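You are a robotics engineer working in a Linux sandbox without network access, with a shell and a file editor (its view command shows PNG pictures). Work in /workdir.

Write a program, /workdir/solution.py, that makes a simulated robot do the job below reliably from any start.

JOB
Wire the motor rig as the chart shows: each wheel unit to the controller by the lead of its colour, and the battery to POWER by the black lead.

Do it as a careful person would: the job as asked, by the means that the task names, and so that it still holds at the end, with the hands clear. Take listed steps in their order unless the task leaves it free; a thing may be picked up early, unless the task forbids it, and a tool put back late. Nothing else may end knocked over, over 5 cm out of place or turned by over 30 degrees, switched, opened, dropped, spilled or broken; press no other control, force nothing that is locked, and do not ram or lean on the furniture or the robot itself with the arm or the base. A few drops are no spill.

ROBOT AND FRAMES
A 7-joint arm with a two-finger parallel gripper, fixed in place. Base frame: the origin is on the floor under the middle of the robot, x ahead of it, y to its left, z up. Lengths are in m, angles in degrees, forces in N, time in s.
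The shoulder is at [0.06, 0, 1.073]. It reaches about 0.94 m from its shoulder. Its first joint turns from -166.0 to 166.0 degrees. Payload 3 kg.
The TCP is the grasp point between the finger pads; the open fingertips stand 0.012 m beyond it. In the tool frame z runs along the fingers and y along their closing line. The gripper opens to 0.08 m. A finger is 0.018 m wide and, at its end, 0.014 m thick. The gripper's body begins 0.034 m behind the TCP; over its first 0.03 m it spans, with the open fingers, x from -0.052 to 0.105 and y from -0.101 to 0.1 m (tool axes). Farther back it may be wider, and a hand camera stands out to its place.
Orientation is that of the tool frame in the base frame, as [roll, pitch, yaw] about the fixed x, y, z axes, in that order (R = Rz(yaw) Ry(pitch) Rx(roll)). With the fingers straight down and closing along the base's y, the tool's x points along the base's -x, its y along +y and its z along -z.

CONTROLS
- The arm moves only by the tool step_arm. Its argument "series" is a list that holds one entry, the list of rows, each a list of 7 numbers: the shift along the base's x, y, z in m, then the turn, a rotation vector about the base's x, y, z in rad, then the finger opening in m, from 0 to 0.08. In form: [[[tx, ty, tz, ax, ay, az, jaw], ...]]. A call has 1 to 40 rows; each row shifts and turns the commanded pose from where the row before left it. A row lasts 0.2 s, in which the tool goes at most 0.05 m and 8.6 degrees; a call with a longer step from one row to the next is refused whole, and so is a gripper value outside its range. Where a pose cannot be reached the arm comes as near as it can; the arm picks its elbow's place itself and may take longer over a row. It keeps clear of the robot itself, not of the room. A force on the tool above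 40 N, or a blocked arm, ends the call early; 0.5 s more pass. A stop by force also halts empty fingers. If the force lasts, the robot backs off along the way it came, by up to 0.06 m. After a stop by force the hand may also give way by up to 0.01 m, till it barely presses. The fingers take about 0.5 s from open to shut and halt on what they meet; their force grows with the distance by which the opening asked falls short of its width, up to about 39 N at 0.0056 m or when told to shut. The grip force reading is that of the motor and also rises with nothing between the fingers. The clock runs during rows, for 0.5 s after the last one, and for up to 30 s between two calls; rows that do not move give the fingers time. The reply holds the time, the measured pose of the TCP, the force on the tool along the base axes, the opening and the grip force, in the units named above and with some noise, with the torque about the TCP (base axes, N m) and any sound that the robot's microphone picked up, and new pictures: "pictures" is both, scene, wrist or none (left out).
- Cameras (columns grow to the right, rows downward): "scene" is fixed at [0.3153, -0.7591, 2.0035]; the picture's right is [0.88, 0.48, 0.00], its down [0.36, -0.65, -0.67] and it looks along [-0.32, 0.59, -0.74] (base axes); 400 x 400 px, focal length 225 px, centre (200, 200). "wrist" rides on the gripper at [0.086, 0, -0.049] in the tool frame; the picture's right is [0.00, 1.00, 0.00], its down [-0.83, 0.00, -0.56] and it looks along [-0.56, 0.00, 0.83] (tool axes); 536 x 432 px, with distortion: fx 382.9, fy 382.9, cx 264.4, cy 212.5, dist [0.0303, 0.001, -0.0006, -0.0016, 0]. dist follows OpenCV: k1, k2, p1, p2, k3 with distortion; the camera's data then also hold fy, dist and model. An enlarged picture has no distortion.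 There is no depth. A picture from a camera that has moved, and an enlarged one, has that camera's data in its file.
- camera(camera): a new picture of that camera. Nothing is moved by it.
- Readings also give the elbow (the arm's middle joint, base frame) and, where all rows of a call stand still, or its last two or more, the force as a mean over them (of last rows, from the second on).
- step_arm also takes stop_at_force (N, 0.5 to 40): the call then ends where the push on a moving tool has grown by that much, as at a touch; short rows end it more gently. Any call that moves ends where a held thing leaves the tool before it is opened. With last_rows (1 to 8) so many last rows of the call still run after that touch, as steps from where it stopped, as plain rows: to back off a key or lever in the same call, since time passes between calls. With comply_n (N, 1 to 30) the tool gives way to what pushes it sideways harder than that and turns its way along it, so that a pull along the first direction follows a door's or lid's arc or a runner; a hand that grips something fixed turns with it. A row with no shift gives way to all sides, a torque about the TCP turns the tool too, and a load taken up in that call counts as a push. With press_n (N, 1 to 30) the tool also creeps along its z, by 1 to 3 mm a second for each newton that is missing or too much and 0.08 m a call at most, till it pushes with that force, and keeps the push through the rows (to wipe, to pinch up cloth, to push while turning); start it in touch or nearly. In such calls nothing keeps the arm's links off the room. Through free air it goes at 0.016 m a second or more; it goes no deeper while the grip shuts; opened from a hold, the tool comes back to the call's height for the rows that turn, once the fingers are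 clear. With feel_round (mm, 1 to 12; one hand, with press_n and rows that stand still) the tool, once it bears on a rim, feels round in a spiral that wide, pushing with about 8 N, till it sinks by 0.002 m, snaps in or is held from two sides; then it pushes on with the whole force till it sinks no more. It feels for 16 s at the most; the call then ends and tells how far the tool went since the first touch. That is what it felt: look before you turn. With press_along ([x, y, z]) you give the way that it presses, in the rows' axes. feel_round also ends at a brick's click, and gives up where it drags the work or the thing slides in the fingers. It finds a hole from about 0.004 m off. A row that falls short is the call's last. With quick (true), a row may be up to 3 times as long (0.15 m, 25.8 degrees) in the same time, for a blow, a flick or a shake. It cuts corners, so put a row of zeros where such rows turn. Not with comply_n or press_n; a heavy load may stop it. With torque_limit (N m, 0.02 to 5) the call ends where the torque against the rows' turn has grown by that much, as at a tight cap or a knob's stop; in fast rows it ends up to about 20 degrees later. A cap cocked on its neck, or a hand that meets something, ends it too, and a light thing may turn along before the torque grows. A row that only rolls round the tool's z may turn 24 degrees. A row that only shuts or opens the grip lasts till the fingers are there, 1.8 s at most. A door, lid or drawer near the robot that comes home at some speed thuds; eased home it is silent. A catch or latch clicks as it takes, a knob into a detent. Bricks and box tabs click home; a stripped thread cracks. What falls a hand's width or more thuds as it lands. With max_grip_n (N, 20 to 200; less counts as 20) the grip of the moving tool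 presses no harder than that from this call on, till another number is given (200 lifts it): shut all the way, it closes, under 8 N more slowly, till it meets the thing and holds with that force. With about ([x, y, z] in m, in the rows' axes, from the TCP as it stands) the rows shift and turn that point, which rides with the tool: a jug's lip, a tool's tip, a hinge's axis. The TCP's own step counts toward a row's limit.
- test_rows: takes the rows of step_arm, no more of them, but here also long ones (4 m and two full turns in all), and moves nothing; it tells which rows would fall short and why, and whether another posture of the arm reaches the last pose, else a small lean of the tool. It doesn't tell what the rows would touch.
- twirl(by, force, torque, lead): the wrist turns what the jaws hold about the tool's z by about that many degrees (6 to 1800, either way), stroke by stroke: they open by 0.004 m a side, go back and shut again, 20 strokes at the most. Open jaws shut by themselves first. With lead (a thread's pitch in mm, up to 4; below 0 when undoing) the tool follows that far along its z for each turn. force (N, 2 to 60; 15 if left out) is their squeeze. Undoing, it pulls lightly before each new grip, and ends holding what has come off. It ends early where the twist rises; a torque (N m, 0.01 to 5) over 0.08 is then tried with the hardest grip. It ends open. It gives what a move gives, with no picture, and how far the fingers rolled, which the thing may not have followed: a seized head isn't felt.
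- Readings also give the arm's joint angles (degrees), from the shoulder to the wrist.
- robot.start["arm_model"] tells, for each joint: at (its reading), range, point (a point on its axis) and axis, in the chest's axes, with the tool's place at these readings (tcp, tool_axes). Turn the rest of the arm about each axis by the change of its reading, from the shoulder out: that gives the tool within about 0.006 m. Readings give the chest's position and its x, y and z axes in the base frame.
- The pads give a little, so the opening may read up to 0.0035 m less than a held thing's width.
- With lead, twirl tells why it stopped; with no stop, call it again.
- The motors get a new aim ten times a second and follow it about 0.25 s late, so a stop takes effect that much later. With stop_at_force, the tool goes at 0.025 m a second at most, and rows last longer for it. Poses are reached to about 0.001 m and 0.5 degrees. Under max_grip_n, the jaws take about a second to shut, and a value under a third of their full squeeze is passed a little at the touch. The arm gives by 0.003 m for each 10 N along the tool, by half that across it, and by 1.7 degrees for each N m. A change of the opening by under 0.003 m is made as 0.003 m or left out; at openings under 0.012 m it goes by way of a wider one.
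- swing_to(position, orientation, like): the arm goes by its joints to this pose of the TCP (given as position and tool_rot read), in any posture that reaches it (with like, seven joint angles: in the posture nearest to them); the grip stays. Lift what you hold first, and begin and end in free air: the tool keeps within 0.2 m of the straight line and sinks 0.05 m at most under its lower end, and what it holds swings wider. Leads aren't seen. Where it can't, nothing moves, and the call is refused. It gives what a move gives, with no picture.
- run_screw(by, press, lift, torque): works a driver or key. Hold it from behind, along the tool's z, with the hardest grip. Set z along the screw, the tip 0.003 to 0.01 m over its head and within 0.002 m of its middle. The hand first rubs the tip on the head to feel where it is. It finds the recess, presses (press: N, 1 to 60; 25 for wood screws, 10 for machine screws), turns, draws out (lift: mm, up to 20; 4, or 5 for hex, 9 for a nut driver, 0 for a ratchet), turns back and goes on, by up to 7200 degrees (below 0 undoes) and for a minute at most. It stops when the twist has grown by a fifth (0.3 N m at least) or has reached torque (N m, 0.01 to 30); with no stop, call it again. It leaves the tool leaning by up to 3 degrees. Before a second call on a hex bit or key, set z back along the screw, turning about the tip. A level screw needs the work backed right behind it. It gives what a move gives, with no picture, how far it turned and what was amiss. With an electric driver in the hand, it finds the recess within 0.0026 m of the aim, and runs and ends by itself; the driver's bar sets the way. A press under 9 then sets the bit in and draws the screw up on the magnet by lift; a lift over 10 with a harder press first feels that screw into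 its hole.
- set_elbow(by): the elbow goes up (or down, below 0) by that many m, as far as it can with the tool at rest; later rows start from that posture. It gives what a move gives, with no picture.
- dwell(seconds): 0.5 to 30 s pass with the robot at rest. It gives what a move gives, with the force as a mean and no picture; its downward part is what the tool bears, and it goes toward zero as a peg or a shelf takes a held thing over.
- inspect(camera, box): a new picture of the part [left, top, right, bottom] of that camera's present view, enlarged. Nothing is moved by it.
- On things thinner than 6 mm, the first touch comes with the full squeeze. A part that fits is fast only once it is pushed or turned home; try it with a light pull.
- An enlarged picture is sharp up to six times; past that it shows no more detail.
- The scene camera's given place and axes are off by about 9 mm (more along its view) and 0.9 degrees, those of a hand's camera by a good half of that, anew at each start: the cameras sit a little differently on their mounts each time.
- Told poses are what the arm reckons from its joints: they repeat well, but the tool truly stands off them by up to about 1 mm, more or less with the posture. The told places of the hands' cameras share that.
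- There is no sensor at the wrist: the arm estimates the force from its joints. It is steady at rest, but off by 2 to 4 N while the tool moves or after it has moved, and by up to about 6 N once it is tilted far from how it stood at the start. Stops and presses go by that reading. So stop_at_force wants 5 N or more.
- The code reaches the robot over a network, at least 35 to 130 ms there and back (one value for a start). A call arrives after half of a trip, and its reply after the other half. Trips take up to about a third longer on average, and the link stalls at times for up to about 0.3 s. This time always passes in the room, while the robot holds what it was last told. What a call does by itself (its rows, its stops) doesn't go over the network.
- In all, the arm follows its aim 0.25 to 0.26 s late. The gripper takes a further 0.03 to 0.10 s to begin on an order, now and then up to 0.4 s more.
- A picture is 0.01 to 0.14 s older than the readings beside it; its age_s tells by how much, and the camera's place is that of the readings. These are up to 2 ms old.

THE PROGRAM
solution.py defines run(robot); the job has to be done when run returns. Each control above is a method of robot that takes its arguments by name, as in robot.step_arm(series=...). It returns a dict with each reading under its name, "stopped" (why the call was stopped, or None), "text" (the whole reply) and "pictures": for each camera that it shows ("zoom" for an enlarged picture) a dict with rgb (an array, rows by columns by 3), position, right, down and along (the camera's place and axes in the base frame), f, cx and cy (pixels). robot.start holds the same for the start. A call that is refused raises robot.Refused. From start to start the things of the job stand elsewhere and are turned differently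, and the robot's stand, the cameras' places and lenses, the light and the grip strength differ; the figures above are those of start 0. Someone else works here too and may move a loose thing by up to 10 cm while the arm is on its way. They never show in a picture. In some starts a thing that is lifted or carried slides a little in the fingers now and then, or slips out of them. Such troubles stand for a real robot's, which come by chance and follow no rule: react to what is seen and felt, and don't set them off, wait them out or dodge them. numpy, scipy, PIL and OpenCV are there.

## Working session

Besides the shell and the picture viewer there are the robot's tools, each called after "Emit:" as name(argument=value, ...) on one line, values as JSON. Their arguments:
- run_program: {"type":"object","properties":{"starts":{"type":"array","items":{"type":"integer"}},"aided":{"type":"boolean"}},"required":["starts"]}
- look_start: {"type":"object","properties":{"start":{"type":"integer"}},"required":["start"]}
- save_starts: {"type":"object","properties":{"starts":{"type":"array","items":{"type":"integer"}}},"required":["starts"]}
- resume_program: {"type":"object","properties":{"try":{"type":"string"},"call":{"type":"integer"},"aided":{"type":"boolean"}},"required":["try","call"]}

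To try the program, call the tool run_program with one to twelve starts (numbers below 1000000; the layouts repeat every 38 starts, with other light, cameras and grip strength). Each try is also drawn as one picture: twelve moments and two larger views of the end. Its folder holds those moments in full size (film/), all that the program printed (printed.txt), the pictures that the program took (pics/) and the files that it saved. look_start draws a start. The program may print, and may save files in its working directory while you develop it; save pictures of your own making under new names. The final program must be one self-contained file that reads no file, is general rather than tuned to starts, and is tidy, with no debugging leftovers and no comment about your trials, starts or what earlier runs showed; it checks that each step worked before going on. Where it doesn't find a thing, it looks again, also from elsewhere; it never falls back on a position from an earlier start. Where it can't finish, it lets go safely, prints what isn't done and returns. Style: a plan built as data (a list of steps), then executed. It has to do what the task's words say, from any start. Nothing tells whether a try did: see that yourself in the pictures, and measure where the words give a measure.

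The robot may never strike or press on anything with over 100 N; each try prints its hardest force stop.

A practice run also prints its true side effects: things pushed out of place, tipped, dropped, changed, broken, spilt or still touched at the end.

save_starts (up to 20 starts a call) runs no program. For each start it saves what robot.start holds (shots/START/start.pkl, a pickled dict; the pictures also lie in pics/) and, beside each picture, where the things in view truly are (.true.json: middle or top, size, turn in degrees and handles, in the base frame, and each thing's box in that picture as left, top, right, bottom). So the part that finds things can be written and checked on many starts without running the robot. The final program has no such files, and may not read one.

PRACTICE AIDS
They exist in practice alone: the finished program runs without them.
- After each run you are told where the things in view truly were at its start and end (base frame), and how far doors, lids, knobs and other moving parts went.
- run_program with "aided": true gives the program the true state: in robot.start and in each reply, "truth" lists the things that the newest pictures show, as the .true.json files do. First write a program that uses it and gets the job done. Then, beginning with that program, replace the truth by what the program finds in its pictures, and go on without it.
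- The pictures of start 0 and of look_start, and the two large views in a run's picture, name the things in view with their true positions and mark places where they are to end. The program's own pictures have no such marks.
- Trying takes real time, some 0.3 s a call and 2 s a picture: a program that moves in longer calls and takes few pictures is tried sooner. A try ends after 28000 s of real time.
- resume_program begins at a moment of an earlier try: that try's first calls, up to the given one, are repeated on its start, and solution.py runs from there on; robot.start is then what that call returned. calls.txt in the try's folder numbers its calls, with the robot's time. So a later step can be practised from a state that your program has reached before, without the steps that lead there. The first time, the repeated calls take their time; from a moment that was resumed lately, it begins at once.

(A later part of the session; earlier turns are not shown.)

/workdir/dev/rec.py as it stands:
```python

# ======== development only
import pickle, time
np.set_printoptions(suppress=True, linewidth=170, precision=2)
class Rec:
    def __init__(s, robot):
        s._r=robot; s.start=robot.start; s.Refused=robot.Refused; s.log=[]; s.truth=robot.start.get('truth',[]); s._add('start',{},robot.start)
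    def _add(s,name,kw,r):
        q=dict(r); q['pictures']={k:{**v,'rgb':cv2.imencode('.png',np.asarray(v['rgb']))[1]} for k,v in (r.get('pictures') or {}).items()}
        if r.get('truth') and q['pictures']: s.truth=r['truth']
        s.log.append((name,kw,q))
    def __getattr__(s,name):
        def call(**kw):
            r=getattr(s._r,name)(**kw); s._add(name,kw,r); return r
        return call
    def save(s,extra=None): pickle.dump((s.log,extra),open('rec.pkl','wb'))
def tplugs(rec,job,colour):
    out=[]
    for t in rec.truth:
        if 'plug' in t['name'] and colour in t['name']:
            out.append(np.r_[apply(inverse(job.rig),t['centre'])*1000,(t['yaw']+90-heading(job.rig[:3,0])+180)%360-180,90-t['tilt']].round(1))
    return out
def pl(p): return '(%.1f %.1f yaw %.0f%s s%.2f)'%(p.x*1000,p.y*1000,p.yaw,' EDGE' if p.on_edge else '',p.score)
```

View /workdir/pics/m.png

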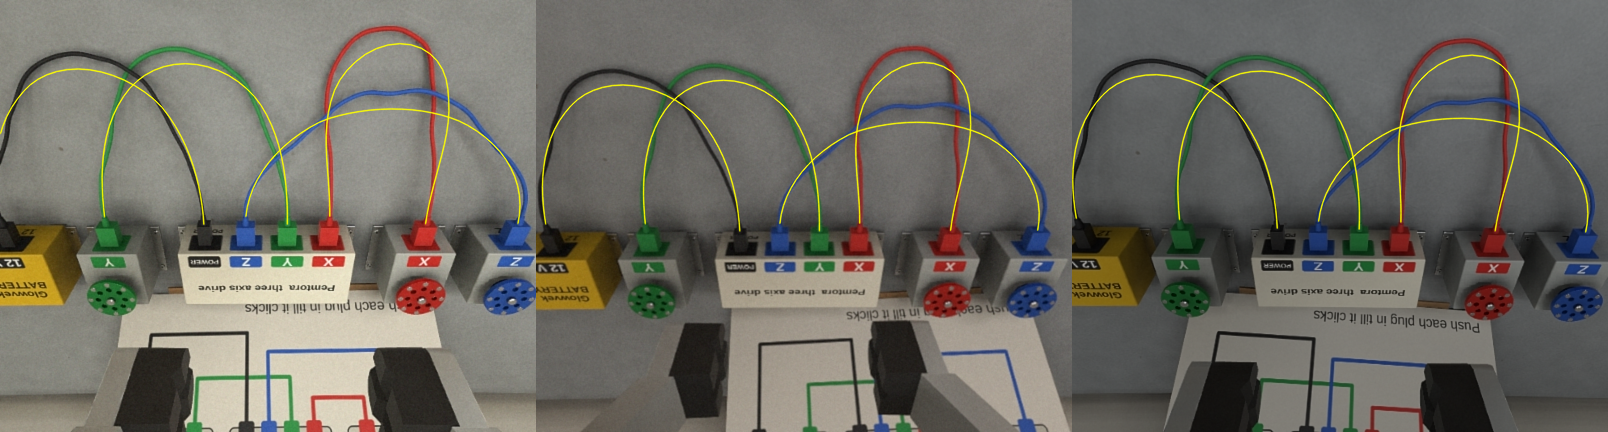

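```bash
cd /workdir/dev && ls && cat b.sh && wc -l p*.py && cat p1_head.py p4_arm.py
```

```text
b.sh
ba0.py
base.py
cam.py
cmdtrack.py
e1.py
e2.py
e3.py
e4.py
ed.py
fl.py
held
hv.py
mkheld.py
mont.py
p1_head.py
p2_vision.py
p3_held.py
p4_arm.py
p5_job.py
rec.py
replay.py
stops.py
t1.py
t2.py
th.py
th2.py
th3.py
#!/bin/bash
cd /workdir/dev; if [ -n "$1" ]; then cat p[0-9]_*.py rec.py $1 > ../solution.py; else cat p[0-9]_*.py > ../solution.py; fi; python3 -m py_compile ../solution.py; rm -rf ../__pycache__
   92 p1_head.py
  446 p2_vision.py
  155 p3_held.py
   90 p4_arm.py
  291 p5_job.py
 1074 total
"""Wire the motor rig: every lead joins the two sockets of its colour.

Poses are 4 x 4 matrices. The rig's frame has its origin amid the controller's
sockets, x into their face, y to the left and z up. A plug's frame has its origin
in the middle of the plug's body and x along the pins.
"""
import itertools
from dataclasses import dataclass
from functools import cached_property

import cv2
import numpy as np
from scipy import ndimage
from scipy.optimize import least_squares
from scipy.spatial.transform import Rotation

MM = 0.001
COLOURS = ("red", "green", "blue", "black")

# The parts.
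PANEL = (36 * MM, 28 * MM)      # coloured field round each socket
SOCKET_PITCH = 46 * MM          # on the controller
SOCKET_HEIGHT = 40 * MM         # above the table
BODY_LENGTH = 26 * MM
BODY_HEIGHT = 14 * MM
BODY_WIDTH = {"red": 20 * MM, "green": 20 * MM, "blue": 20 * MM, "black": 14 * MM}
PIN_LENGTH = {"red": 9 * MM, "green": 9 * MM, "blue": 9 * MM, "black": 9.5 * MM}
SLEEVE_LENGTH = 10 * MM         # strain relief behind the body
LEAD_LENGTH = 0.42

# The hand.
LEAN = 10.0                     # degrees by which the fingers point toward the pins
LOOK_JAW = 40 * MM
PAD_GIVE = 0.9 * MM             # the opening reads this much less than a held plug's width
GRIP_HEIGHT = 11 * MM           # TCP above the plug's middle: the fingertips stay above leads on the table
TRAVEL_HEIGHT = 42 * MM         # TCP above the sockets
PUSH_LIMIT = 23.0               # N
ATTEMPTS = 6                    # for one plug

# Places from which to search for a plug: x, y from its socket, z and heading.
LOOKOUTS = [(-0.17, 0, 0.25, 0), (-0.22, 0.2, 0.25, 0), (-0.22, -0.2, 0.25, 0), (-0.05, 0, 0.1, 0),
            (-0.1, 0.15, 0.14, 20), (-0.1, -0.15, 0.14, -20), (-0.1, 0.3, 0.14, 0), (-0.1, -0.3, 0.14, 0),
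            (-0.3, 0, 0.25, 0)]


class Trouble(Exception):
    """A step did not work."""


# ---------------------------------------------------------------- geometry

def pose(x=0.0, y=0.0, z=0.0, yaw=0.0, pitch=0.0, roll=0.0):
    frame = np.eye(4)
    frame[:3, :3] = Rotation.from_euler("xyz", [roll, pitch, yaw], degrees=True).as_matrix()
    frame[:3, 3] = x, y, z
    return frame


def hand(x, y, z, yaw=0.0, lean=LEAN):
    """Tool pose with the fingers down and the camera looking along the heading yaw."""
    return pose(x, y, z, yaw, 180.0 - lean)


inverse = np.linalg.inv


def apply(frame, points):
    return np.asarray(points) @ frame[:3, :3].T + frame[:3, 3]


def shifted(frame, shift):
    moved = frame.copy()
    moved[:3, 3] += shift
    return moved


def raised(frame, height):
    return shifted(frame, [0.0, 0.0, height])


def turn_between(start, end):
    return Rotation.from_matrix(end[:3, :3] @ start[:3, :3].T).as_rotvec()


def heading(vector):
    return np.degrees(np.arctan2(vector[1], vector[0]))


def grid(*axes):
    return np.array(list(itertools.product(*axes)), float)


# ---------------------------------------------------------------- the arm

class Arm:
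    """Moves the tool to poses, and keeps track of the pose that the robot is commanded to."""

    def __init__(self, robot):
        self.robot = robot
        self.reading = robot.start
        self.mount = Mount()
        self.aim = self.tool
        self.aim_count = 1      # readings that the estimate of the commanded pose rests on
        self.jaw = min(self.opening, 0.08)
        self.sounds = ""

    @property
    def tool(self):
        return pose(*self.reading["position"], *self.reading["tool_rot"][::-1])

    @property
    def opening(self):
        return self.reading["gripper_width"]

    @property
    def force(self):
        return np.array(self.reading.get("mean force", self.reading["contact_force"]))

    def rows(self, goals, step):
        rows = []
        for start, end in zip([self.aim, *goals], goals):
            shift, turn = end[:3, 3] - start[:3, 3], turn_between(start, end)
            count = int(max(np.linalg.norm(shift) / step, np.degrees(np.linalg.norm(turn)) / 8)) + 1
            rows += [[*(shift / count).tolist(), *(turn / count).tolist(), float(self.jaw)]] * count
        return rows

    def move(self, *goals, jaw=None, step=0.04, rest=0, look=False, touching=False, **options):
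        """Go through these poses, then rest for some rows.

        A move that is meant to be touching tells whether nothing stopped it; any other must not be stopped.
        """
        if jaw is not None:
            self.jaw = jaw
        rows = self.rows(goals, step) + [[0.0] * 6 + [float(self.jaw)]] * rest
        for first in range(0, len(rows), 40):
            if look and first + 40 >= len(rows):
                options["pictures"] = "wrist"
            self.reading = self.robot.step_arm(series=[rows[first:first + 40]], **options)
            self.sounds += str(self.reading.get("heard", ""))
            if self.reading["stopped"]:
                break
        if self.reading["stopped"] or "press_n" in options:
            self.aim, self.aim_count = self.tool, 0
            if not touching:
                raise Trouble(f"the arm was {self.reading['stopped']}")
        else:
            self.aim = goals[-1].copy() if goals else self.aim
            if touching:
                self.aim_count = min(self.aim_count, 2)
            elif goals:
                self.track()
        return not self.reading["stopped"]

    def track(self):
        """In free air the tool scatters round the commanded pose, so the readings are averaged."""
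        shift, turn = (self.tool - self.aim)[:3, 3], turn_between(self.aim, self.tool)
        lost = np.linalg.norm(shift) > 1.6 * MM or np.degrees(np.linalg.norm(turn)) > 1.0
        self.aim_count = 1 if lost else min(self.aim_count + 1, 6)
        self.aim = shifted(self.aim, shift / self.aim_count)
        self.aim[:3, :3] = Rotation.from_rotvec(turn / self.aim_count).as_matrix() @ self.aim[:3, :3]

    def grip(self, jaw):
        self.move(jaw=jaw, rest=2, touching=True)

    def look(self, *goals, **options):
        self.move(*goals, rest=2, look=True, **options)
        view = View(self.reading["pictures"]["wrist"], self.mount, self.opening)
        if len(self.mount.samples) < 6:
            self.mount.note(self.tool, view.told)
        self.last_view = view
        return view

    def zoom(self, points):
        """An enlarged picture of these points of the tool's frame."""
        view = self.last_view
        pixels = view.project(view.tool, points)
        low = np.clip(pixels.min(axis=0), 0, view.size - 60)
        high = np.clip(pixels.max(axis=0), low + 60, view.size)
        reply = self.robot.inspect(camera="wrist", box=[int(v) for v in (*low, *high)])
        return View(reply["pictures"]["zoom"], self.mount, self.opening)
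```

```bash
cd /workdir/dev && cat p2_vision.py
```

```text
# ---------------------------------------------------------------- pictures

class Mount:
    """Where the hand camera sits on the tool: as the robot tells it, and as measured."""

    def __init__(self):
        self.samples = []
        self.told = np.eye(4)
        self.error = np.zeros(6)    # shift at the TCP (m), then turn about it (degrees)

    def note(self, tool, camera):
        self.samples.append(inverse(tool) @ camera)
        samples = np.array(self.samples)
        self.told[:3, :3] = Rotation.from_matrix(samples[:, :3, :3]).mean().as_matrix()
        self.told[:3, 3] = np.median(samples[:, :3, 3], axis=0)

    def measured(self, error=None):
        return pose(*(self.error if error is None else error)) @ self.told


class View:
    """One picture of the hand camera."""

    def __init__(self, picture, mount, jaw):
        self.rgb = np.asarray(picture["rgb"], np.float32)
        self.size = np.array(self.rgb.shape[1::-1])
        self.focal = np.array([picture["f"], picture.get("fy", picture["f"])])
        self.centre = np.array([picture["cx"], picture["cy"]])
        self.dist = np.array(picture.get("dist", np.zeros(5)), float)
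        self.told = np.eye(4)
        self.told[:3] = np.column_stack([picture[k] for k in ("right", "down", "along", "position")])
        self.mount = mount
        self.jaw = jaw

    @property
    def tool(self):
        return self.told @ inverse(self.mount.told)

    def camera(self, error=None):
        return self.tool @ self.mount.measured(error)

    def project(self, frame, points, error=None):
        """Pixels of points that are given in frame."""
        seen = apply(inverse(self.camera(error)) @ frame, points)
        depth = np.maximum(seen[..., 2], 5 * MM)
        a, b = np.clip(seen[..., 0] / depth, -3, 3), np.clip(seen[..., 1] / depth, -3, 3)
        k1, k2, p1, p2, k3 = self.dist
        r = a * a + b * b
        gain = 1 + r * (k1 + r * (k2 + r * k3))
        bent = [a * gain + 2 * p1 * a * b + p2 * (r + 2 * a * a),
                b * gain + p1 * (r + 2 * b * b) + 2 * p2 * a * b]
        return np.stack(bent, axis=-1) * self.focal + self.centre

    def rays(self, pixels):
        """Directions, in the base frame, in which these pixels look."""
        flat = (np.asarray(pixels, float) - self.centre) / self.focal
        flat = cv2.undistortPoints(flat.reshape(-1, 1, 2), np.eye(3), self.dist).reshape(-1, 2)
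        return np.c_[flat, np.ones(len(flat))] @ self.camera()[:3, :3].T

    def holds(self, pixels, margin=1):
        return np.all((pixels >= margin) & (pixels <= self.size - 1 - margin), axis=-1)

    @cached_property
    def unhidden(self):
        """1 where the picture shows the room, 0 where it shows a finger."""
        mask = np.ones(self.rgb.shape[:2], np.float32)
        tip = grid([-10, 10], [-1, 16], [-7, 12.5]) * MM
        shank = np.r_[grid([-11, 11], [-1, 19], [-5]), grid([-12, 12], [-1, 36], [-25])] * MM
        for side, part in itertools.product((-1, 1), (tip, shank)):
            corners = (part + [0, self.jaw / 2, 0]) * [1, side, 1]
            fill_hull(mask, self.project(self.tool, corners), 0)
        return mask

    def mask(self, colour):
        """1 where the picture has this colour, judged against the greys round about."""
        rgb = self.balanced
        red, green, blue = np.moveaxis(rgb, 2, 0)
        if colour == "black":
            value = rgb.max(axis=2)
            small = np.clip(100 * value[::8, ::8], 0, 255).astype(np.uint8)
            around = cv2.resize(cv2.medianBlur(small, 21), value.shape[::-1]) / 100
            found = (value < 0.62 * np.clip(around, 0.75, 1.3)) & (value - rgb.min(axis=2) < 0.13)
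        elif colour == "red":
            found = (red > 1.75 * green) & (red > 1.6 * blue)
        elif colour == "green":
            found = (green > 1.35 * red) & (green > 1.2 * blue)
        elif colour == "blue":
            found = (blue > 1.6 * red) & (blue > 1.3 * green)
        else:
            found = (green > 2 * blue) & (red > green) & (red < 1.75 * green)
        return found * self.unhidden

    @cached_property
    def balanced(self):
        """The picture scaled so that its usual grey is 1, 1, 1."""
        rgb = cv2.GaussianBlur(self.rgb, (0, 0), 0.8) + 4
        some = rgb[::4, ::4].reshape(-1, 3)
        value = some.max(axis=1)
        grey = (some.min(axis=1) > 0.68 * value) & (value > 0.5 * np.median(value))
        return rgb / (np.median(some[grey], axis=0) if grey.any() else np.median(value))


def fill_hull(image, points, value):
    hull = cv2.convexHull(np.round(np.asarray(points) * 16).astype(np.int32))
    cv2.fillConvexPoly(image, hull, value, shift=4)


def sample(image, pixels):
    """The image's values at these pixels; 0 outside it."""
    table = pixels.reshape(-1, pixels.shape[-2], 2).astype(np.float32)
    parts = [cv2.remap(image, table[i:i + 30000], None, cv2.INTER_LINEAR) for i in range(0, len(table), 30000)]
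    return np.concatenate(parts).reshape(pixels.shape[:-1] + image.shape[2:])


def along_edges(edges, count):
    """Evenly spread points on edges (..., 2 ends, 2), and the edges' normals."""
    run = edges[..., 1, :] - edges[..., 0, :]
    points = edges[..., :1, :] + np.linspace(0, 1, count)[:, None] * run[..., None, :]
    normals = run[..., ::-1] * [1, -1] / (np.linalg.norm(run, axis=-1, keepdims=True) + 1e-9)
    return points, normals


def contrast(view, edges, gap):
    """Mean change of colour across each edge, along its normal; 0 outside the picture."""
    image = cv2.GaussianBlur(view.rgb, (0, 0), 0.6 * gap)
    points, normals = along_edges(edges, 10)
    across = gap * normals[..., None, :]
    inside = view.holds(points, gap)[..., None]
    change = (sample(image, points + across) - sample(image, points - across)) * inside
    return change.sum(axis=-2) / np.maximum(inside.sum(axis=-2), 3)


def trace(view, edges, reach, visible):
    """For each expected edge: the nearest true edge's place, its normal and a weight."""
    points, normals = along_edges(edges, 24)
    steps = np.arange(-reach - 2, reach + 2.01, 0.25)
    strip = points[:, None] + steps[:, None, None] * normals[:, None, None]
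    usable = view.holds(strip)
    if visible is not None:
        usable &= sample(visible, strip) > 0.99
    usable = usable.all(axis=1)[:, None, :, None]
    profile = (sample(view.rgb, strip) * usable).sum(axis=2) / np.maximum(usable.sum(axis=2), 1)
    slope = 4 * np.linalg.norm(ndimage.gaussian_filter1d(profile, 3.5, axis=1, order=1, mode="nearest"), axis=2)
    best = 8 + np.argmax((slope * np.exp(-0.5 * (steps / reach) ** 2))[:, 8:-8], axis=1)
    index = np.arange(len(edges))
    for _ in range(4):
        best += np.argmax([slope[index, best + k] for k in (-1, 0, 1)], axis=0) - 1
    low, peak, high = (slope[index, best + k] for k in (-1, 0, 1))
    offset = steps[best] + 0.125 * np.clip((high - low) / (2 * peak - low - high + 1e-9), -1, 1)
    found = (peak >= low) & (peak >= high) & (usable.mean(axis=(1, 2, 3)) > 0.7)
    weight = found * np.clip((peak - 0.5) / 3, 0, 1)
    return edges.mean(axis=1) + offset[:, None] * normals, normals, weight


def fit_edges(views, model, start, spread, reaches, noise=0.3, visible=None, prior=None):
    """Adjust the parameters till model(view, parameters), edges in pixels, lies on the pictures.

    Returns the parameters and, for each view and edge, whether the edge was seen there.
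    """
    values, spread = np.array(start, float), np.array(spread, float)
    prior = values if prior is None else np.array(prior, float)
    visible = visible or [None] * len(views)
    for reach in reaches:
        traced = [trace(v, model(v, values), reach, m) for v, m in zip(views, visible)]
        places, normals, weights = (np.array(part) for part in zip(*traced))

        def misses(scaled):
            middles = np.array([model(v, prior + scaled * spread).mean(axis=1) for v in views])
            return ((middles - places) * normals).sum(axis=2) / noise

        scaled = least_squares(lambda s: np.r_[(misses(s) * weights).ravel(), s],
                               (values - prior) / spread, loss="cauchy", f_scale=reach,
                               diff_step=None, max_nfev=30).x
        values = prior + scaled * spread
    return values, (weights > 0.1) & (np.abs(misses(scaled)) < 4)


# ---------------------------------------------------------------- the fingers as a gauge

def finger_edges(jaw):
    """End and back of both black pads in the tool frame, their normals pointing off the pad."""
    edges = np.array([[[9, 1.5, 9.5], [9, 8, 9.5]], [[9, 9.4, 8], [9, 9.4, 0]]]) * MM + [0, jaw / 2, 0]
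    return np.r_[edges, edges[:, ::-1] * [1, -1, 1]]


def gauge_camera(views, search):
    """Measure the camera's shift on the tool from where the pictures show the finger pads."""
    mount = views[0].mount
    if search:
        steps = np.arange(-16, 16.1, 1.0) * MM
        shifts = grid(steps, steps, 2 * steps[2:-2]) @ mount.told[:3, :3].T
        score = 0
        for view in views:
            edges = view.project(view.tool, finger_edges(view.jaw) - shifts[:, None, None], np.zeros(6))
            score = score + np.sqrt(np.maximum(contrast(view, edges, 3).min(axis=-1), 0)).sum(axis=1)
        mount.error[:3] = shifts[np.argmax(score)]

    def model(view, shift):
        return view.project(view.tool, finger_edges(view.jaw), np.r_[shift, mount.error[3:]])

    mount.error[:3], seen = fit_edges(views, model, mount.error[:3], [10 * MM] * 3, (5, 2))
    return seen.mean() > 0.6


# ---------------------------------------------------------------- the rig

@dataclass(eq=False)
class Socket:
    colour: str
    unit: str
    y: float            # along the rig
    filled: bool = False

    def __str__(self):
        return f"{self.colour} lead to the {self.unit}"


def panel_scores(view, mask, rig, middles):
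    """How well a panel of the mask's colour fits at each of these places of the rig's frame (up to 1)."""
    inner = np.r_[grid([0], np.linspace(-15, 15, 7), [-11, -6, 6, 11]), grid([0], [-15, 15], [0])] * MM
    outer = np.r_[grid([0], [-22, 22], [-9, -3, 3, 9]), grid([0], [-14, -10, 10, 14], [-17, 17.5])] * MM
    inner, outer = (view.project(rig, np.asarray(middles)[:, None] + part) for part in (inner, outer))
    score = sample(mask, inner).mean(axis=1) - sample(mask, outer).mean(axis=1)
    return score * view.holds(outer).all(axis=1)


def spot_controller(view):
    """The rig's frame from three evenly spaced panels in red, green and blue, or None."""
    masks = [view.mask(colour) for colour in COLOURS]
    spots = []
    for index, mask in enumerate(masks[:3]):
        solid = cv2.morphologyEx(mask.astype(np.uint8), cv2.MORPH_OPEN, np.ones((2, 2), np.uint8))
        _, _, stats, centres = cv2.connectedComponentsWithStats(solid, connectivity=4)
        centres = centres[1:][stats[1:, cv2.CC_STAT_AREA] > 50] - 0.5
        if len(centres):
            spots += [(index, ray / -ray[2]) for ray in view.rays(centres) if ray[2] < -0.2]
    best, best_score = None, 0.6
    for trio in itertools.permutations(spots, 3):
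        order, (left, middle, right) = zip(*trio)
        span = np.linalg.norm(left - right)
        if len(set(order)) < 3 or np.linalg.norm(left + right - 2 * middle) >= 0.12 * span:
            continue
        drop = 2 * SOCKET_PITCH / span
        rig = pose(*(view.camera()[:3, 3] + drop * middle), yaw=heading(left - right) - 90)
        if not 0.15 < drop < 0.7 or rig[:3, 0] @ middle < 0:
            continue
        score = np.mean([panel_scores(view, masks[index], rig, [[0, k * SOCKET_PITCH, 0]])[0]
                         for index, k in zip(order, (1, 0, -1))])
        power = panel_scores(view, masks[3], rig, grid([0], [-2, 2], [0]) * SOCKET_PITCH)
        if score > best_score and power.max() > 0.4:
            best, best_score = rig @ pose(y=(np.argmax(power) - 0.5) * SOCKET_PITCH), score
    return best


def spot_sockets(views, rig):
    """The sockets that the pictures show: for each colour one on the controller and one beside it."""
    ys = np.arange(-0.5, 0.5, MM)
    on_controller = np.abs(ys) < 2 * SOCKET_PITCH
    beside = np.abs(ys) > 3.2 * SOCKET_PITCH
    sockets = []
    for colour in COLOURS:
        scores = np.max([panel_scores(v, v.mask(colour), rig, np.outer(ys, [0, 1, 0])) for v in views], axis=0)
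        scores = ndimage.gaussian_filter1d(scores, 3)
        other = "battery" if colour == "black" else "wheel unit"
        for unit, zone in (("controller", on_controller), (other, beside)):
            if unit == "battery":
                case = np.outer(ys, [0, 1, 0])[:, None] + grid([0], [-27, -24, 24, 27], [-5, 5]) * MM
                zone = zone * np.max([sample(v.mask("yellow"), v.project(rig, case)).mean(axis=1) for v in views], axis=0)
            if (scores * zone).max() > 0.4:
                sockets.append(Socket(colour, unit, ys[np.argmax(scores * zone)]))
    return sockets


def align_rig(views, rig, sockets):
    """Shift the rig's frame to where the coloured panels agree best over all pictures."""
    steps = np.arange(-30, 30.1) * MM
    shifts = grid(steps, steps[24:-24:2], steps)
    score = 0
    for view, socket in itertools.product(views, sockets):
        middle = [0, socket.y, 0]
        if socket.colour != "black" and view.holds(view.project(rig, middle), 70):
            score = score + panel_scores(view, cv2.GaussianBlur(view.mask(socket.colour), (0, 0), 2), rig, shifts + middle)
    return rig @ pose(*shifts[np.argmax(score)])


def panel_edges(ys):
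    w, h = PANEL[0] / 2, PANEL[1] / 2
    quarter = np.array([[[0, w, 0], [0, w, h - 3 * MM]], [[0, 3 * MM, h], [0, w - 3 * MM, h]]])
    outline = np.concatenate([quarter * signs for signs in grid([1], [-1, 1], [-1, 1])])
    return np.concatenate([outline + [0, y, 0] for y in ys])


def fit_rig(views, rig, sockets, reaches, camera_play):
    """Fit the rig, its sockets and the camera's turn on the tool to the panels' outlines.

    Returns the rig's frame and, for each view and socket, the share of the outline that fits.
    """
    mount = views[0].mount

    def model(view, values):
        error = np.r_[mount.error[:3], values[4:7]]
        return view.project(rig @ pose(values[0], 0, values[1], values[2], 0, values[3]), panel_edges(values[7:]), error)

    ys = [socket.y for socket in sockets]
    spread = [20 * MM, 20 * MM, 3, 0.05] + [camera_play] * 3 + [10 * MM] * len(ys)
    values, seen = fit_edges(views, model, np.r_[np.zeros(4), mount.error[3:], ys], spread, reaches,
                             visible=[view.unhidden for view in views], prior=np.r_[np.zeros(7), ys])
    mount.error[3:] = values[4:7]
    for socket, y in zip(sockets, values[7:]):
        socket.y = y
    return (rig @ pose(values[0], 0, values[1], values[2], 0, values[3]),
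            seen.reshape(len(views), len(ys), -1).mean(axis=2))


def gap_at(view, rig, socket):
    """How far the body of the plug in this socket stands off the panel; None if there is no plug."""
    a, b, c = BODY_LENGTH / 2, BODY_WIDTH[socket.colour] / 2, BODY_HEIGHT / 2
    seat = rig @ pose(-a, socket.y)
    back = grid([-a], np.linspace(-b, b, 9)[1:-1], np.linspace(-c, c, 9)[1:5])
    if sample(view.mask(socket.colour), view.project(seat, back)).mean() < 0.75:
        return None
    gaps = np.arange(-3, 9.1, 0.5) * MM
    edges = np.array([[[-a, side * 4 * MM, -c], [-a, side * b, -c]] for side in (-1, 1)])
    edges = view.project(seat, edges - np.outer(gaps, [1, 0, 0])[:, None, None])
    return gaps[np.argmax(np.linalg.norm(contrast(view, edges, 1.5), axis=-1).min(axis=1))]


# ---------------------------------------------------------------- the plugs

@dataclass(eq=False)
class Plug:
    """A plug that lies on the table, in the rig's frame."""
    colour: str
    x: float
    y: float
    yaw: float
    on_edge: bool
    score: float

    @property
    def section(self):
        """Width and height as it lies."""
        flat = (BODY_WIDTH[self.colour], BODY_HEIGHT)
        return flat[::-1] if self.on_edge else flat

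    @property
    def frame(self):
        return pose(self.x, self.y, self.section[1] / 2 - SOCKET_HEIGHT, self.yaw)

    def distance(self, other):
        return np.hypot(self.x - other.x, self.y - other.y)


def plug_parts(width, height):
    """Corner points of a plug's body, its sleeve and the first bit of its cable."""
    def ring(x, radius):
        angles = np.arange(12) * np.pi / 6
        return np.c_[np.full(12, x), radius * np.cos(angles), radius * np.sin(angles)]

    back = -BODY_LENGTH / 2
    end = back - SLEEVE_LENGTH
    return (grid([back, -back - 0.5 * MM], [-width / 2, width / 2], [-height / 2, height / 2]),
            np.r_[ring(back, 4 * MM), ring(end, 2.8 * MM)],
            np.r_[ring(end, 2 * MM), ring(end - 12 * MM, 2 * MM)])


def match_plug(view, mask, rig, plug, reach):
    """Slide the plug's outline over the mask, seen from above, to where it fits best."""
    cell, half = 0.5 * MM, 84
    slack = int(reach / cell)
    middle = plug.frame[:3, 3]
    eye = (inverse(rig) @ view.camera())[:3, 3]
    shape = np.zeros((2 * half + 1,) * 2, np.float32)
    for part in plug_parts(*plug.section):
        rays = apply(plug.frame, part) - eye
        flat = eye + rays * (middle[2] - eye[2]) / rays[:, 2:]
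        fill_hull(shape, (flat - middle)[:, :2] / cell + half, 1)
    rim = cv2.dilate(shape, np.ones((13, 13), np.uint8)) - shape
    steps = np.arange(-half - slack, half + slack + 1) * cell
    patch = sample(mask, view.project(rig, middle + np.stack(np.meshgrid(steps, steps, [0]), axis=-1)[:, :, 0]))
    scores = cv2.matchTemplate(patch, (shape - 0.8 * rim) / shape.sum(), cv2.TM_CCORR)
    _, score, _, (column, row) = cv2.minMaxLoc(cv2.GaussianBlur(scores, (0, 0), 0.8))
    return Plug(plug.colour, plug.x + (column - slack) * cell, plug.y + (row - slack) * cell,
                (plug.yaw + 180) % 360 - 180, plug.on_edge, score)


def refine_plug(view, rig, plug):
    """Fit the body's edges to the picture; the score then also counts how many of them are there."""
    half = np.array([BODY_LENGTH - MM, *plug.section]) / 2
    middle = np.array([-0.5 * MM, 0, 0])
    frame = rig @ plug.frame
    eye = (inverse(frame) @ view.camera())[:3, 3]
    edges = []
    for axis, (s, t), end in itertools.product(range(3), grid([-1, 1], [-1, 1]), (-0.85, 0.85)):
        side = np.roll([0, s, t], axis)
        if (side * eye - half).max() > 0.12 * np.linalg.norm(eye):
            edges.append(middle + half * [side, np.roll([end, s, t], axis)])
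    edges = np.array(edges)
    pixel = np.linalg.norm(eye) / view.focal[0]
    steps = np.arange(-3.5, 3.6, 0.5) * MM
    tried = grid(steps, steps, [0], np.arange(-16, 17, 2))
    turns = Rotation.from_euler("z", tried[:, 3:], degrees=True).as_matrix()
    points = np.einsum("nij,ekj->neki", turns, edges) + tried[:, None, None, :3]
    strength = np.linalg.norm(contrast(view, view.project(frame, points), max(1.0, 0.5 * MM / pixel)), axis=-1)
    start = tried[np.argmax(np.sqrt(strength).sum(axis=1))]
    values, seen = fit_edges([view], lambda v, p: v.project(frame @ pose(*p), edges), start,
                             [2 * MM, 2 * MM, 0.1 * MM, 5], (2,), noise=0.35)
    x, y, _ = apply(plug.frame, values[:3])
    return Plug(plug.colour, x, y, plug.yaw + values[3], plug.on_edge, (plug.score + seen.mean()) / 2)


def spot_plugs(view, rig, colour):
    """The plugs of this colour that lie in front of the rig, the clearest first."""
    mask = view.mask(colour)
    level = BODY_HEIGHT / 2 - SOCKET_HEIGHT
    table = np.stack(np.meshgrid(np.arange(-0.42, 0, MM), np.arange(-0.65, 0.65, MM), [level]), axis=-1)[:, :, 0]
    solid = (sample(mask, view.project(rig, table)) > 0.5).astype(np.uint8)
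    solid[:, -2:] = 0
    girth = cv2.distanceTransform(solid, cv2.DIST_L2, 5)
    plugs = []
    for _ in range(8):
        peak = np.unravel_index(np.argmax(girth), girth.shape)
        if girth[peak] < 5.5:
            break
        if girth[peak] > 22:
            labels, _ = ndimage.label(girth > 4)
            girth[labels == labels[peak]] = 0
            continue
        cv2.circle(girth, (int(peak[1]), int(peak[0])), 17, 0, -1)
        x, y, _ = table[peak]
        fits = []
        for on_edge in (False,) if colour == "black" else (False, True):
            best = Plug(colour, x, y, 0.0, on_edge, 0.0)
            for turns, reach in ((range(0, 360, 15), 10 * MM), (range(-12, 13, 4), 3 * MM), (range(-3, 4), 2 * MM)):
                best = max((match_plug(view, mask, rig, Plug(colour, best.x, best.y, best.yaw + turn, on_edge, 0.0), reach)
                            for turn in turns), key=lambda plug: plug.score)
            fits.append(best)
        fits = [refine_plug(view, rig, fit) for fit in fits if fit.score > 0.45]
        for fit in fits:
            corners = view.project(rig @ fit.frame, np.concatenate(plug_parts(*fit.section)[:2]))
            if fit.score > 0.6 and fit.x < -8 * MM and sample(view.unhidden, corners).min() > 0.5:
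                plugs.append(fit)
    plugs.sort(key=lambda plug: -plug.score)
    return [p for i, p in enumerate(plugs) if all(p.distance(q) > 12 * MM for q in plugs[:i])]
```

```bash
cd /workdir/dev && cat p3_held.py
```

```text
# ---------------------------------------------------------------- the plug in the fingers

def held_edges(colour):
    """The edges of a plug's body that the camera sees between the fingers."""
    a, b, c = BODY_LENGTH / 2 / MM, BODY_WIDTH[colour] / 2 / MM, BODY_HEIGHT / 2 / MM - 0.07
    half = MM * np.array([
        [[-a, 4.2, -c], [-a, b - 0.5, -c]],         # back face, below
        [[-a, 0, c], [-a, b - 1.2, c]],             # back face, above
        [[-a, b, 0.4 - c], [-a, b, 2.2 - c]],       # back face, side
        [[-a, b, 2.2 - c], [-a, b, 4.2 - c]],
        [[-a, b, 0], [-a, b, c - 2.5]],
        [[a - 0.4, 0, c], [a - 0.4, b - 2.5, c]],   # front, above
    ])
    return np.r_[half, half * [1, -1, 1]]


def hold_frame(x, y, z, tilt, yaw=0.0, roll=0.0):
    """A plug in the tool's frame, from its place and nose-down tilt with the hand at its usual lean."""
    return inverse(hand(0, 0, 0)) @ pose(x, y, z, yaw, tilt, roll)


def fit_held(view, colour, guess):
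    """Measure how the plug sits in the fingers: hold_frame's values, and the share of its edges that fit."""
    edges = held_edges(colour)
    rear = edges[:, 0, 0] < 0
    level = view.tool @ inverse(hand(0, 0, 0))

    def strengths(tried, gap, used=rear):
        turns = Rotation.from_euler("xyz", tried[:, [5, 3, 4]], degrees=True).as_matrix()
        points = np.einsum("nij,ekj->neki", turns, edges[used]) + tried[:, None, None, :3]
        return np.log1p(np.linalg.norm(contrast(view, view.project(level, points), gap), axis=-1) / 2).sum(axis=1)

    def refine(start, doubt, reaches, used):
        return fit_edges([view], lambda v, p: v.project(v.tool @ hold_frame(*p), edges[used]), start,
                         [3 * MM, 0.3 * MM, 3 * MM, doubt, 0.2, 1.5], reaches, noise=0.5, prior=start * [1, 0, 1, 1, 0, 0])

    steps = np.arange(-7, 7.1, 0.5) * MM
    tried = np.r_[guess[:4], 0, 0] * [1, 0, 1, 1, 0, 0] + grid(2 * steps[4:-4], [0], steps, np.arange(-36, 37, 4), [0], [0])
    score = strengths(tried, 5)
    starts = [np.array(guess)]
    for _ in range(3):
        starts.append(tried[np.argmax(score)])
        score[np.all(np.abs(tried - starts[-1])[:, :4] < [2.5 * MM, 1, 2.5 * MM, 10], axis=1)] = 0
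    fits = []
    for best, credit in zip(starts, (1.5, 0, 0, 0)):
        for size, gap in ((1.0, 3), (0.4, 1.5)):
            steps = np.arange(-3, 3.1) * size
            tried = best + grid(0.5 * MM * steps, 0.25 * MM * steps[2:-2], 0.4 * MM * steps, 1.5 * steps, [0], 2 * steps[2:-2])
            best = tried[np.argmax(strengths(tried, gap))]
        best, seen = refine(best, 10, (2.5, 2), rear)
        fits.append((strengths(best[None], 1.2)[0] + credit - abs(best[3] - guess[3]) / 15, best, seen.mean()))
    _, best, share = max(fits, key=lambda fit: fit[0])

    # The back face alone gives the tilt to a few degrees; the front edge, or else the known tilt, settles it.
    likely = 0.3 * best[3] + 0.7 * guess[3] if abs(best[3] - guess[3]) < 4.5 else best[3]
    corner = edges[0, 0] * [1, 0, 1]
    tried = np.array([[*(best[:3] + apply(pose(pitch=best[3]), corner) - apply(pose(pitch=tilt), corner)), tilt, *best[4:]]
                      for tilt in likely + np.arange(-5, 5.1, 0.25)])
    score = np.maximum(strengths(tried, 1.5, ~rear), 3.0) - ((tried[:, 3] - likely) / 4) ** 2
    return refine(tried[np.argmax(score)], 1.0, (4, 2.5), ~rear | (edges[:, 0, 1] != 0))[0], share


class Held:
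    """The plug in the fingers, which square it up between their pads."""

    def __init__(self, colour, frame):
        level = hand(0, 0, 0) @ frame
        tilt = -np.degrees(np.arcsin(level[2, 0]))
        self.forward = level[0, 0] > 0      # the pins point away from the camera
        self.values = np.array([level[0, 3], 0, level[2, 3], tilt, 0 if self.forward else 180, 0])
        self.colour = colour

    @property
    def frame(self):
        return hold_frame(*self.values)

    @property
    def tip(self):
        return self.frame @ pose(BODY_LENGTH / 2 + PIN_LENGTH[self.colour])


# ---------------------------------------------------------------- room for the hand

def obstacles(sockets, plugs):
    """What stands on the table, as blocks: the frame at the middle of the top, half length and half width."""
    ys = [socket.y for socket in sockets]
    middle, half = (max(ys) + min(ys)) / 2, (max(ys) - min(ys)) / 2
    blocks = [(pose(0.05, middle, 21 * MM), 0.05, half + 0.05),     # the units
              (pose(0.27, middle, 0.4), 0.2, 1.0)]                  # the chart behind them
    for socket in sockets:
        if socket.unit == "wheel unit":
            blocks.append((pose(0.045, socket.y, 39 * MM), 0.024, 0.024))
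        if socket.filled:
            blocks.append((pose(-BODY_LENGTH / 2, socket.y, 8 * MM), BODY_LENGTH / 2, BODY_WIDTH[socket.colour] / 2))
            blocks.append((pose(-BODY_LENGTH, socket.y, 5 * MM), SLEEVE_LENGTH, 3 * MM))
    for plug in plugs:
        blocks.append((raised(plug.frame, plug.section[1] / 2), BODY_LENGTH / 2, plug.section[0] / 2))
        blocks.append((raised(plug.frame, 4 * MM), BODY_LENGTH / 2 + SLEEVE_LENGTH, 5 * MM))
    return blocks


def clearance(tool, jaw, blocks, solid=False):
    """Least height of the hand above the table and the blocks. With solid, the gap between the fingers counts."""
    across = np.linspace(-101, 101, 21)
    finger = np.r_[grid([-9, 0, 9], [0, 5, 10, 14], [12]), grid([-10.5, 0, 10.5], [0, 9, 18], [-5]),
                   grid([-10.5, 0, 10.5], [22, 27], [-17])] * MM + [0, jaw / 2, 0]
    parts = [finger, finger * [1, -1, 1],
             grid([-19, 0, 19], across, [-34]) * MM, grid([-28, 28], across, [-60]) * MM,
             grid([-52, -40], across[5:-5], [-46]) * MM, grid([45, 75, 105], across[5:-5], [-34]) * MM]
    if solid:
        parts.append(grid(np.linspace(-0.03, 0.03, 7), np.linspace(-jaw / 2, jaw / 2, 7), [0.008]))
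    points = apply(tool, np.concatenate(parts))
    least = points[:, 2].min() + SOCKET_HEIGHT
    for frame, *half in blocks:
        local = apply(inverse(frame), points)
        least = local[np.all(np.abs(local[:, :2]) < np.add(half, 2 * MM), axis=1), 2].min(initial=least)
    return least


def choose_grasp(plug, blocks, best_lean):
    """The squarest way to take the plug that leaves the hand room: the tool's pose and the opening."""
    choices = [
        {0: 0, 180: 40},                                            # from behind or from the front
        {0: 0, 6: 2, -6: 2, 12: 5, -12: 5, 17: 9, -17: 9},          # turned against the plug
        {0: 0, 4: 3, -4: 3, 8: 8, -8: 8},                           # tipped to the side
        {best_lean: 0, best_lean + 6: 2, best_lean - 4: 3, best_lean - 8: 5},
        {GRIP_HEIGHT: 0, GRIP_HEIGHT + 3.5 * MM: 12},
        {-2 * MM: 0, -6 * MM: 3, -11 * MM: 14, 8 * MM: 14},         # along the plug
        {11 * MM: 0, 5 * MM: 1.5},                                  # spare opening
    ]
    width, height = plug.section
    for way in sorted(itertools.product(*choices), key=lambda way: sum(c[k] for c, k in zip(choices, way))):
        side, twist, tip, lean, above, along, spare = way
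        tool = plug.frame @ pose(along, 0, (height - BODY_HEIGHT) / 2, side + twist, 0, tip) @ hand(0, 0, above, lean=lean)
        jaw = width + spare + 22 * MM * np.radians(abs(twist)) + 14 * MM * np.radians(abs(tip))
        if abs(heading(-tool[:3, 0])) < 125 and clearance(tool, jaw, blocks) > MM:
            return tool, jaw
    raise Trouble("the hand has no room at the plug")


# ---------------------------------------------------------------- the order of the work

def lead_shape(right, left):
    """Points along a springy lead whose plugs are at these frames."""
    start, end = (apply(frame, [-BODY_LENGTH / 2, 0, 0])[:2] for frame in (right, left))
    along = (np.arange(40) + 0.5) / 40
    even = np.radians((heading(right[:3, 0]) + 180) * (1 - along) + heading(left[:3, 0]) * along)

    def points(bends):
        angles = even + np.sin(np.pi * np.outer(along, [1, 2])) @ bends
        return start + np.cumsum(np.c_[np.cos(angles), np.sin(angles)], axis=0) * LEAD_LENGTH / 40

    return points(least_squares(lambda bends: points(bends)[-1] - end, [0.0, 0.0]).x)
```

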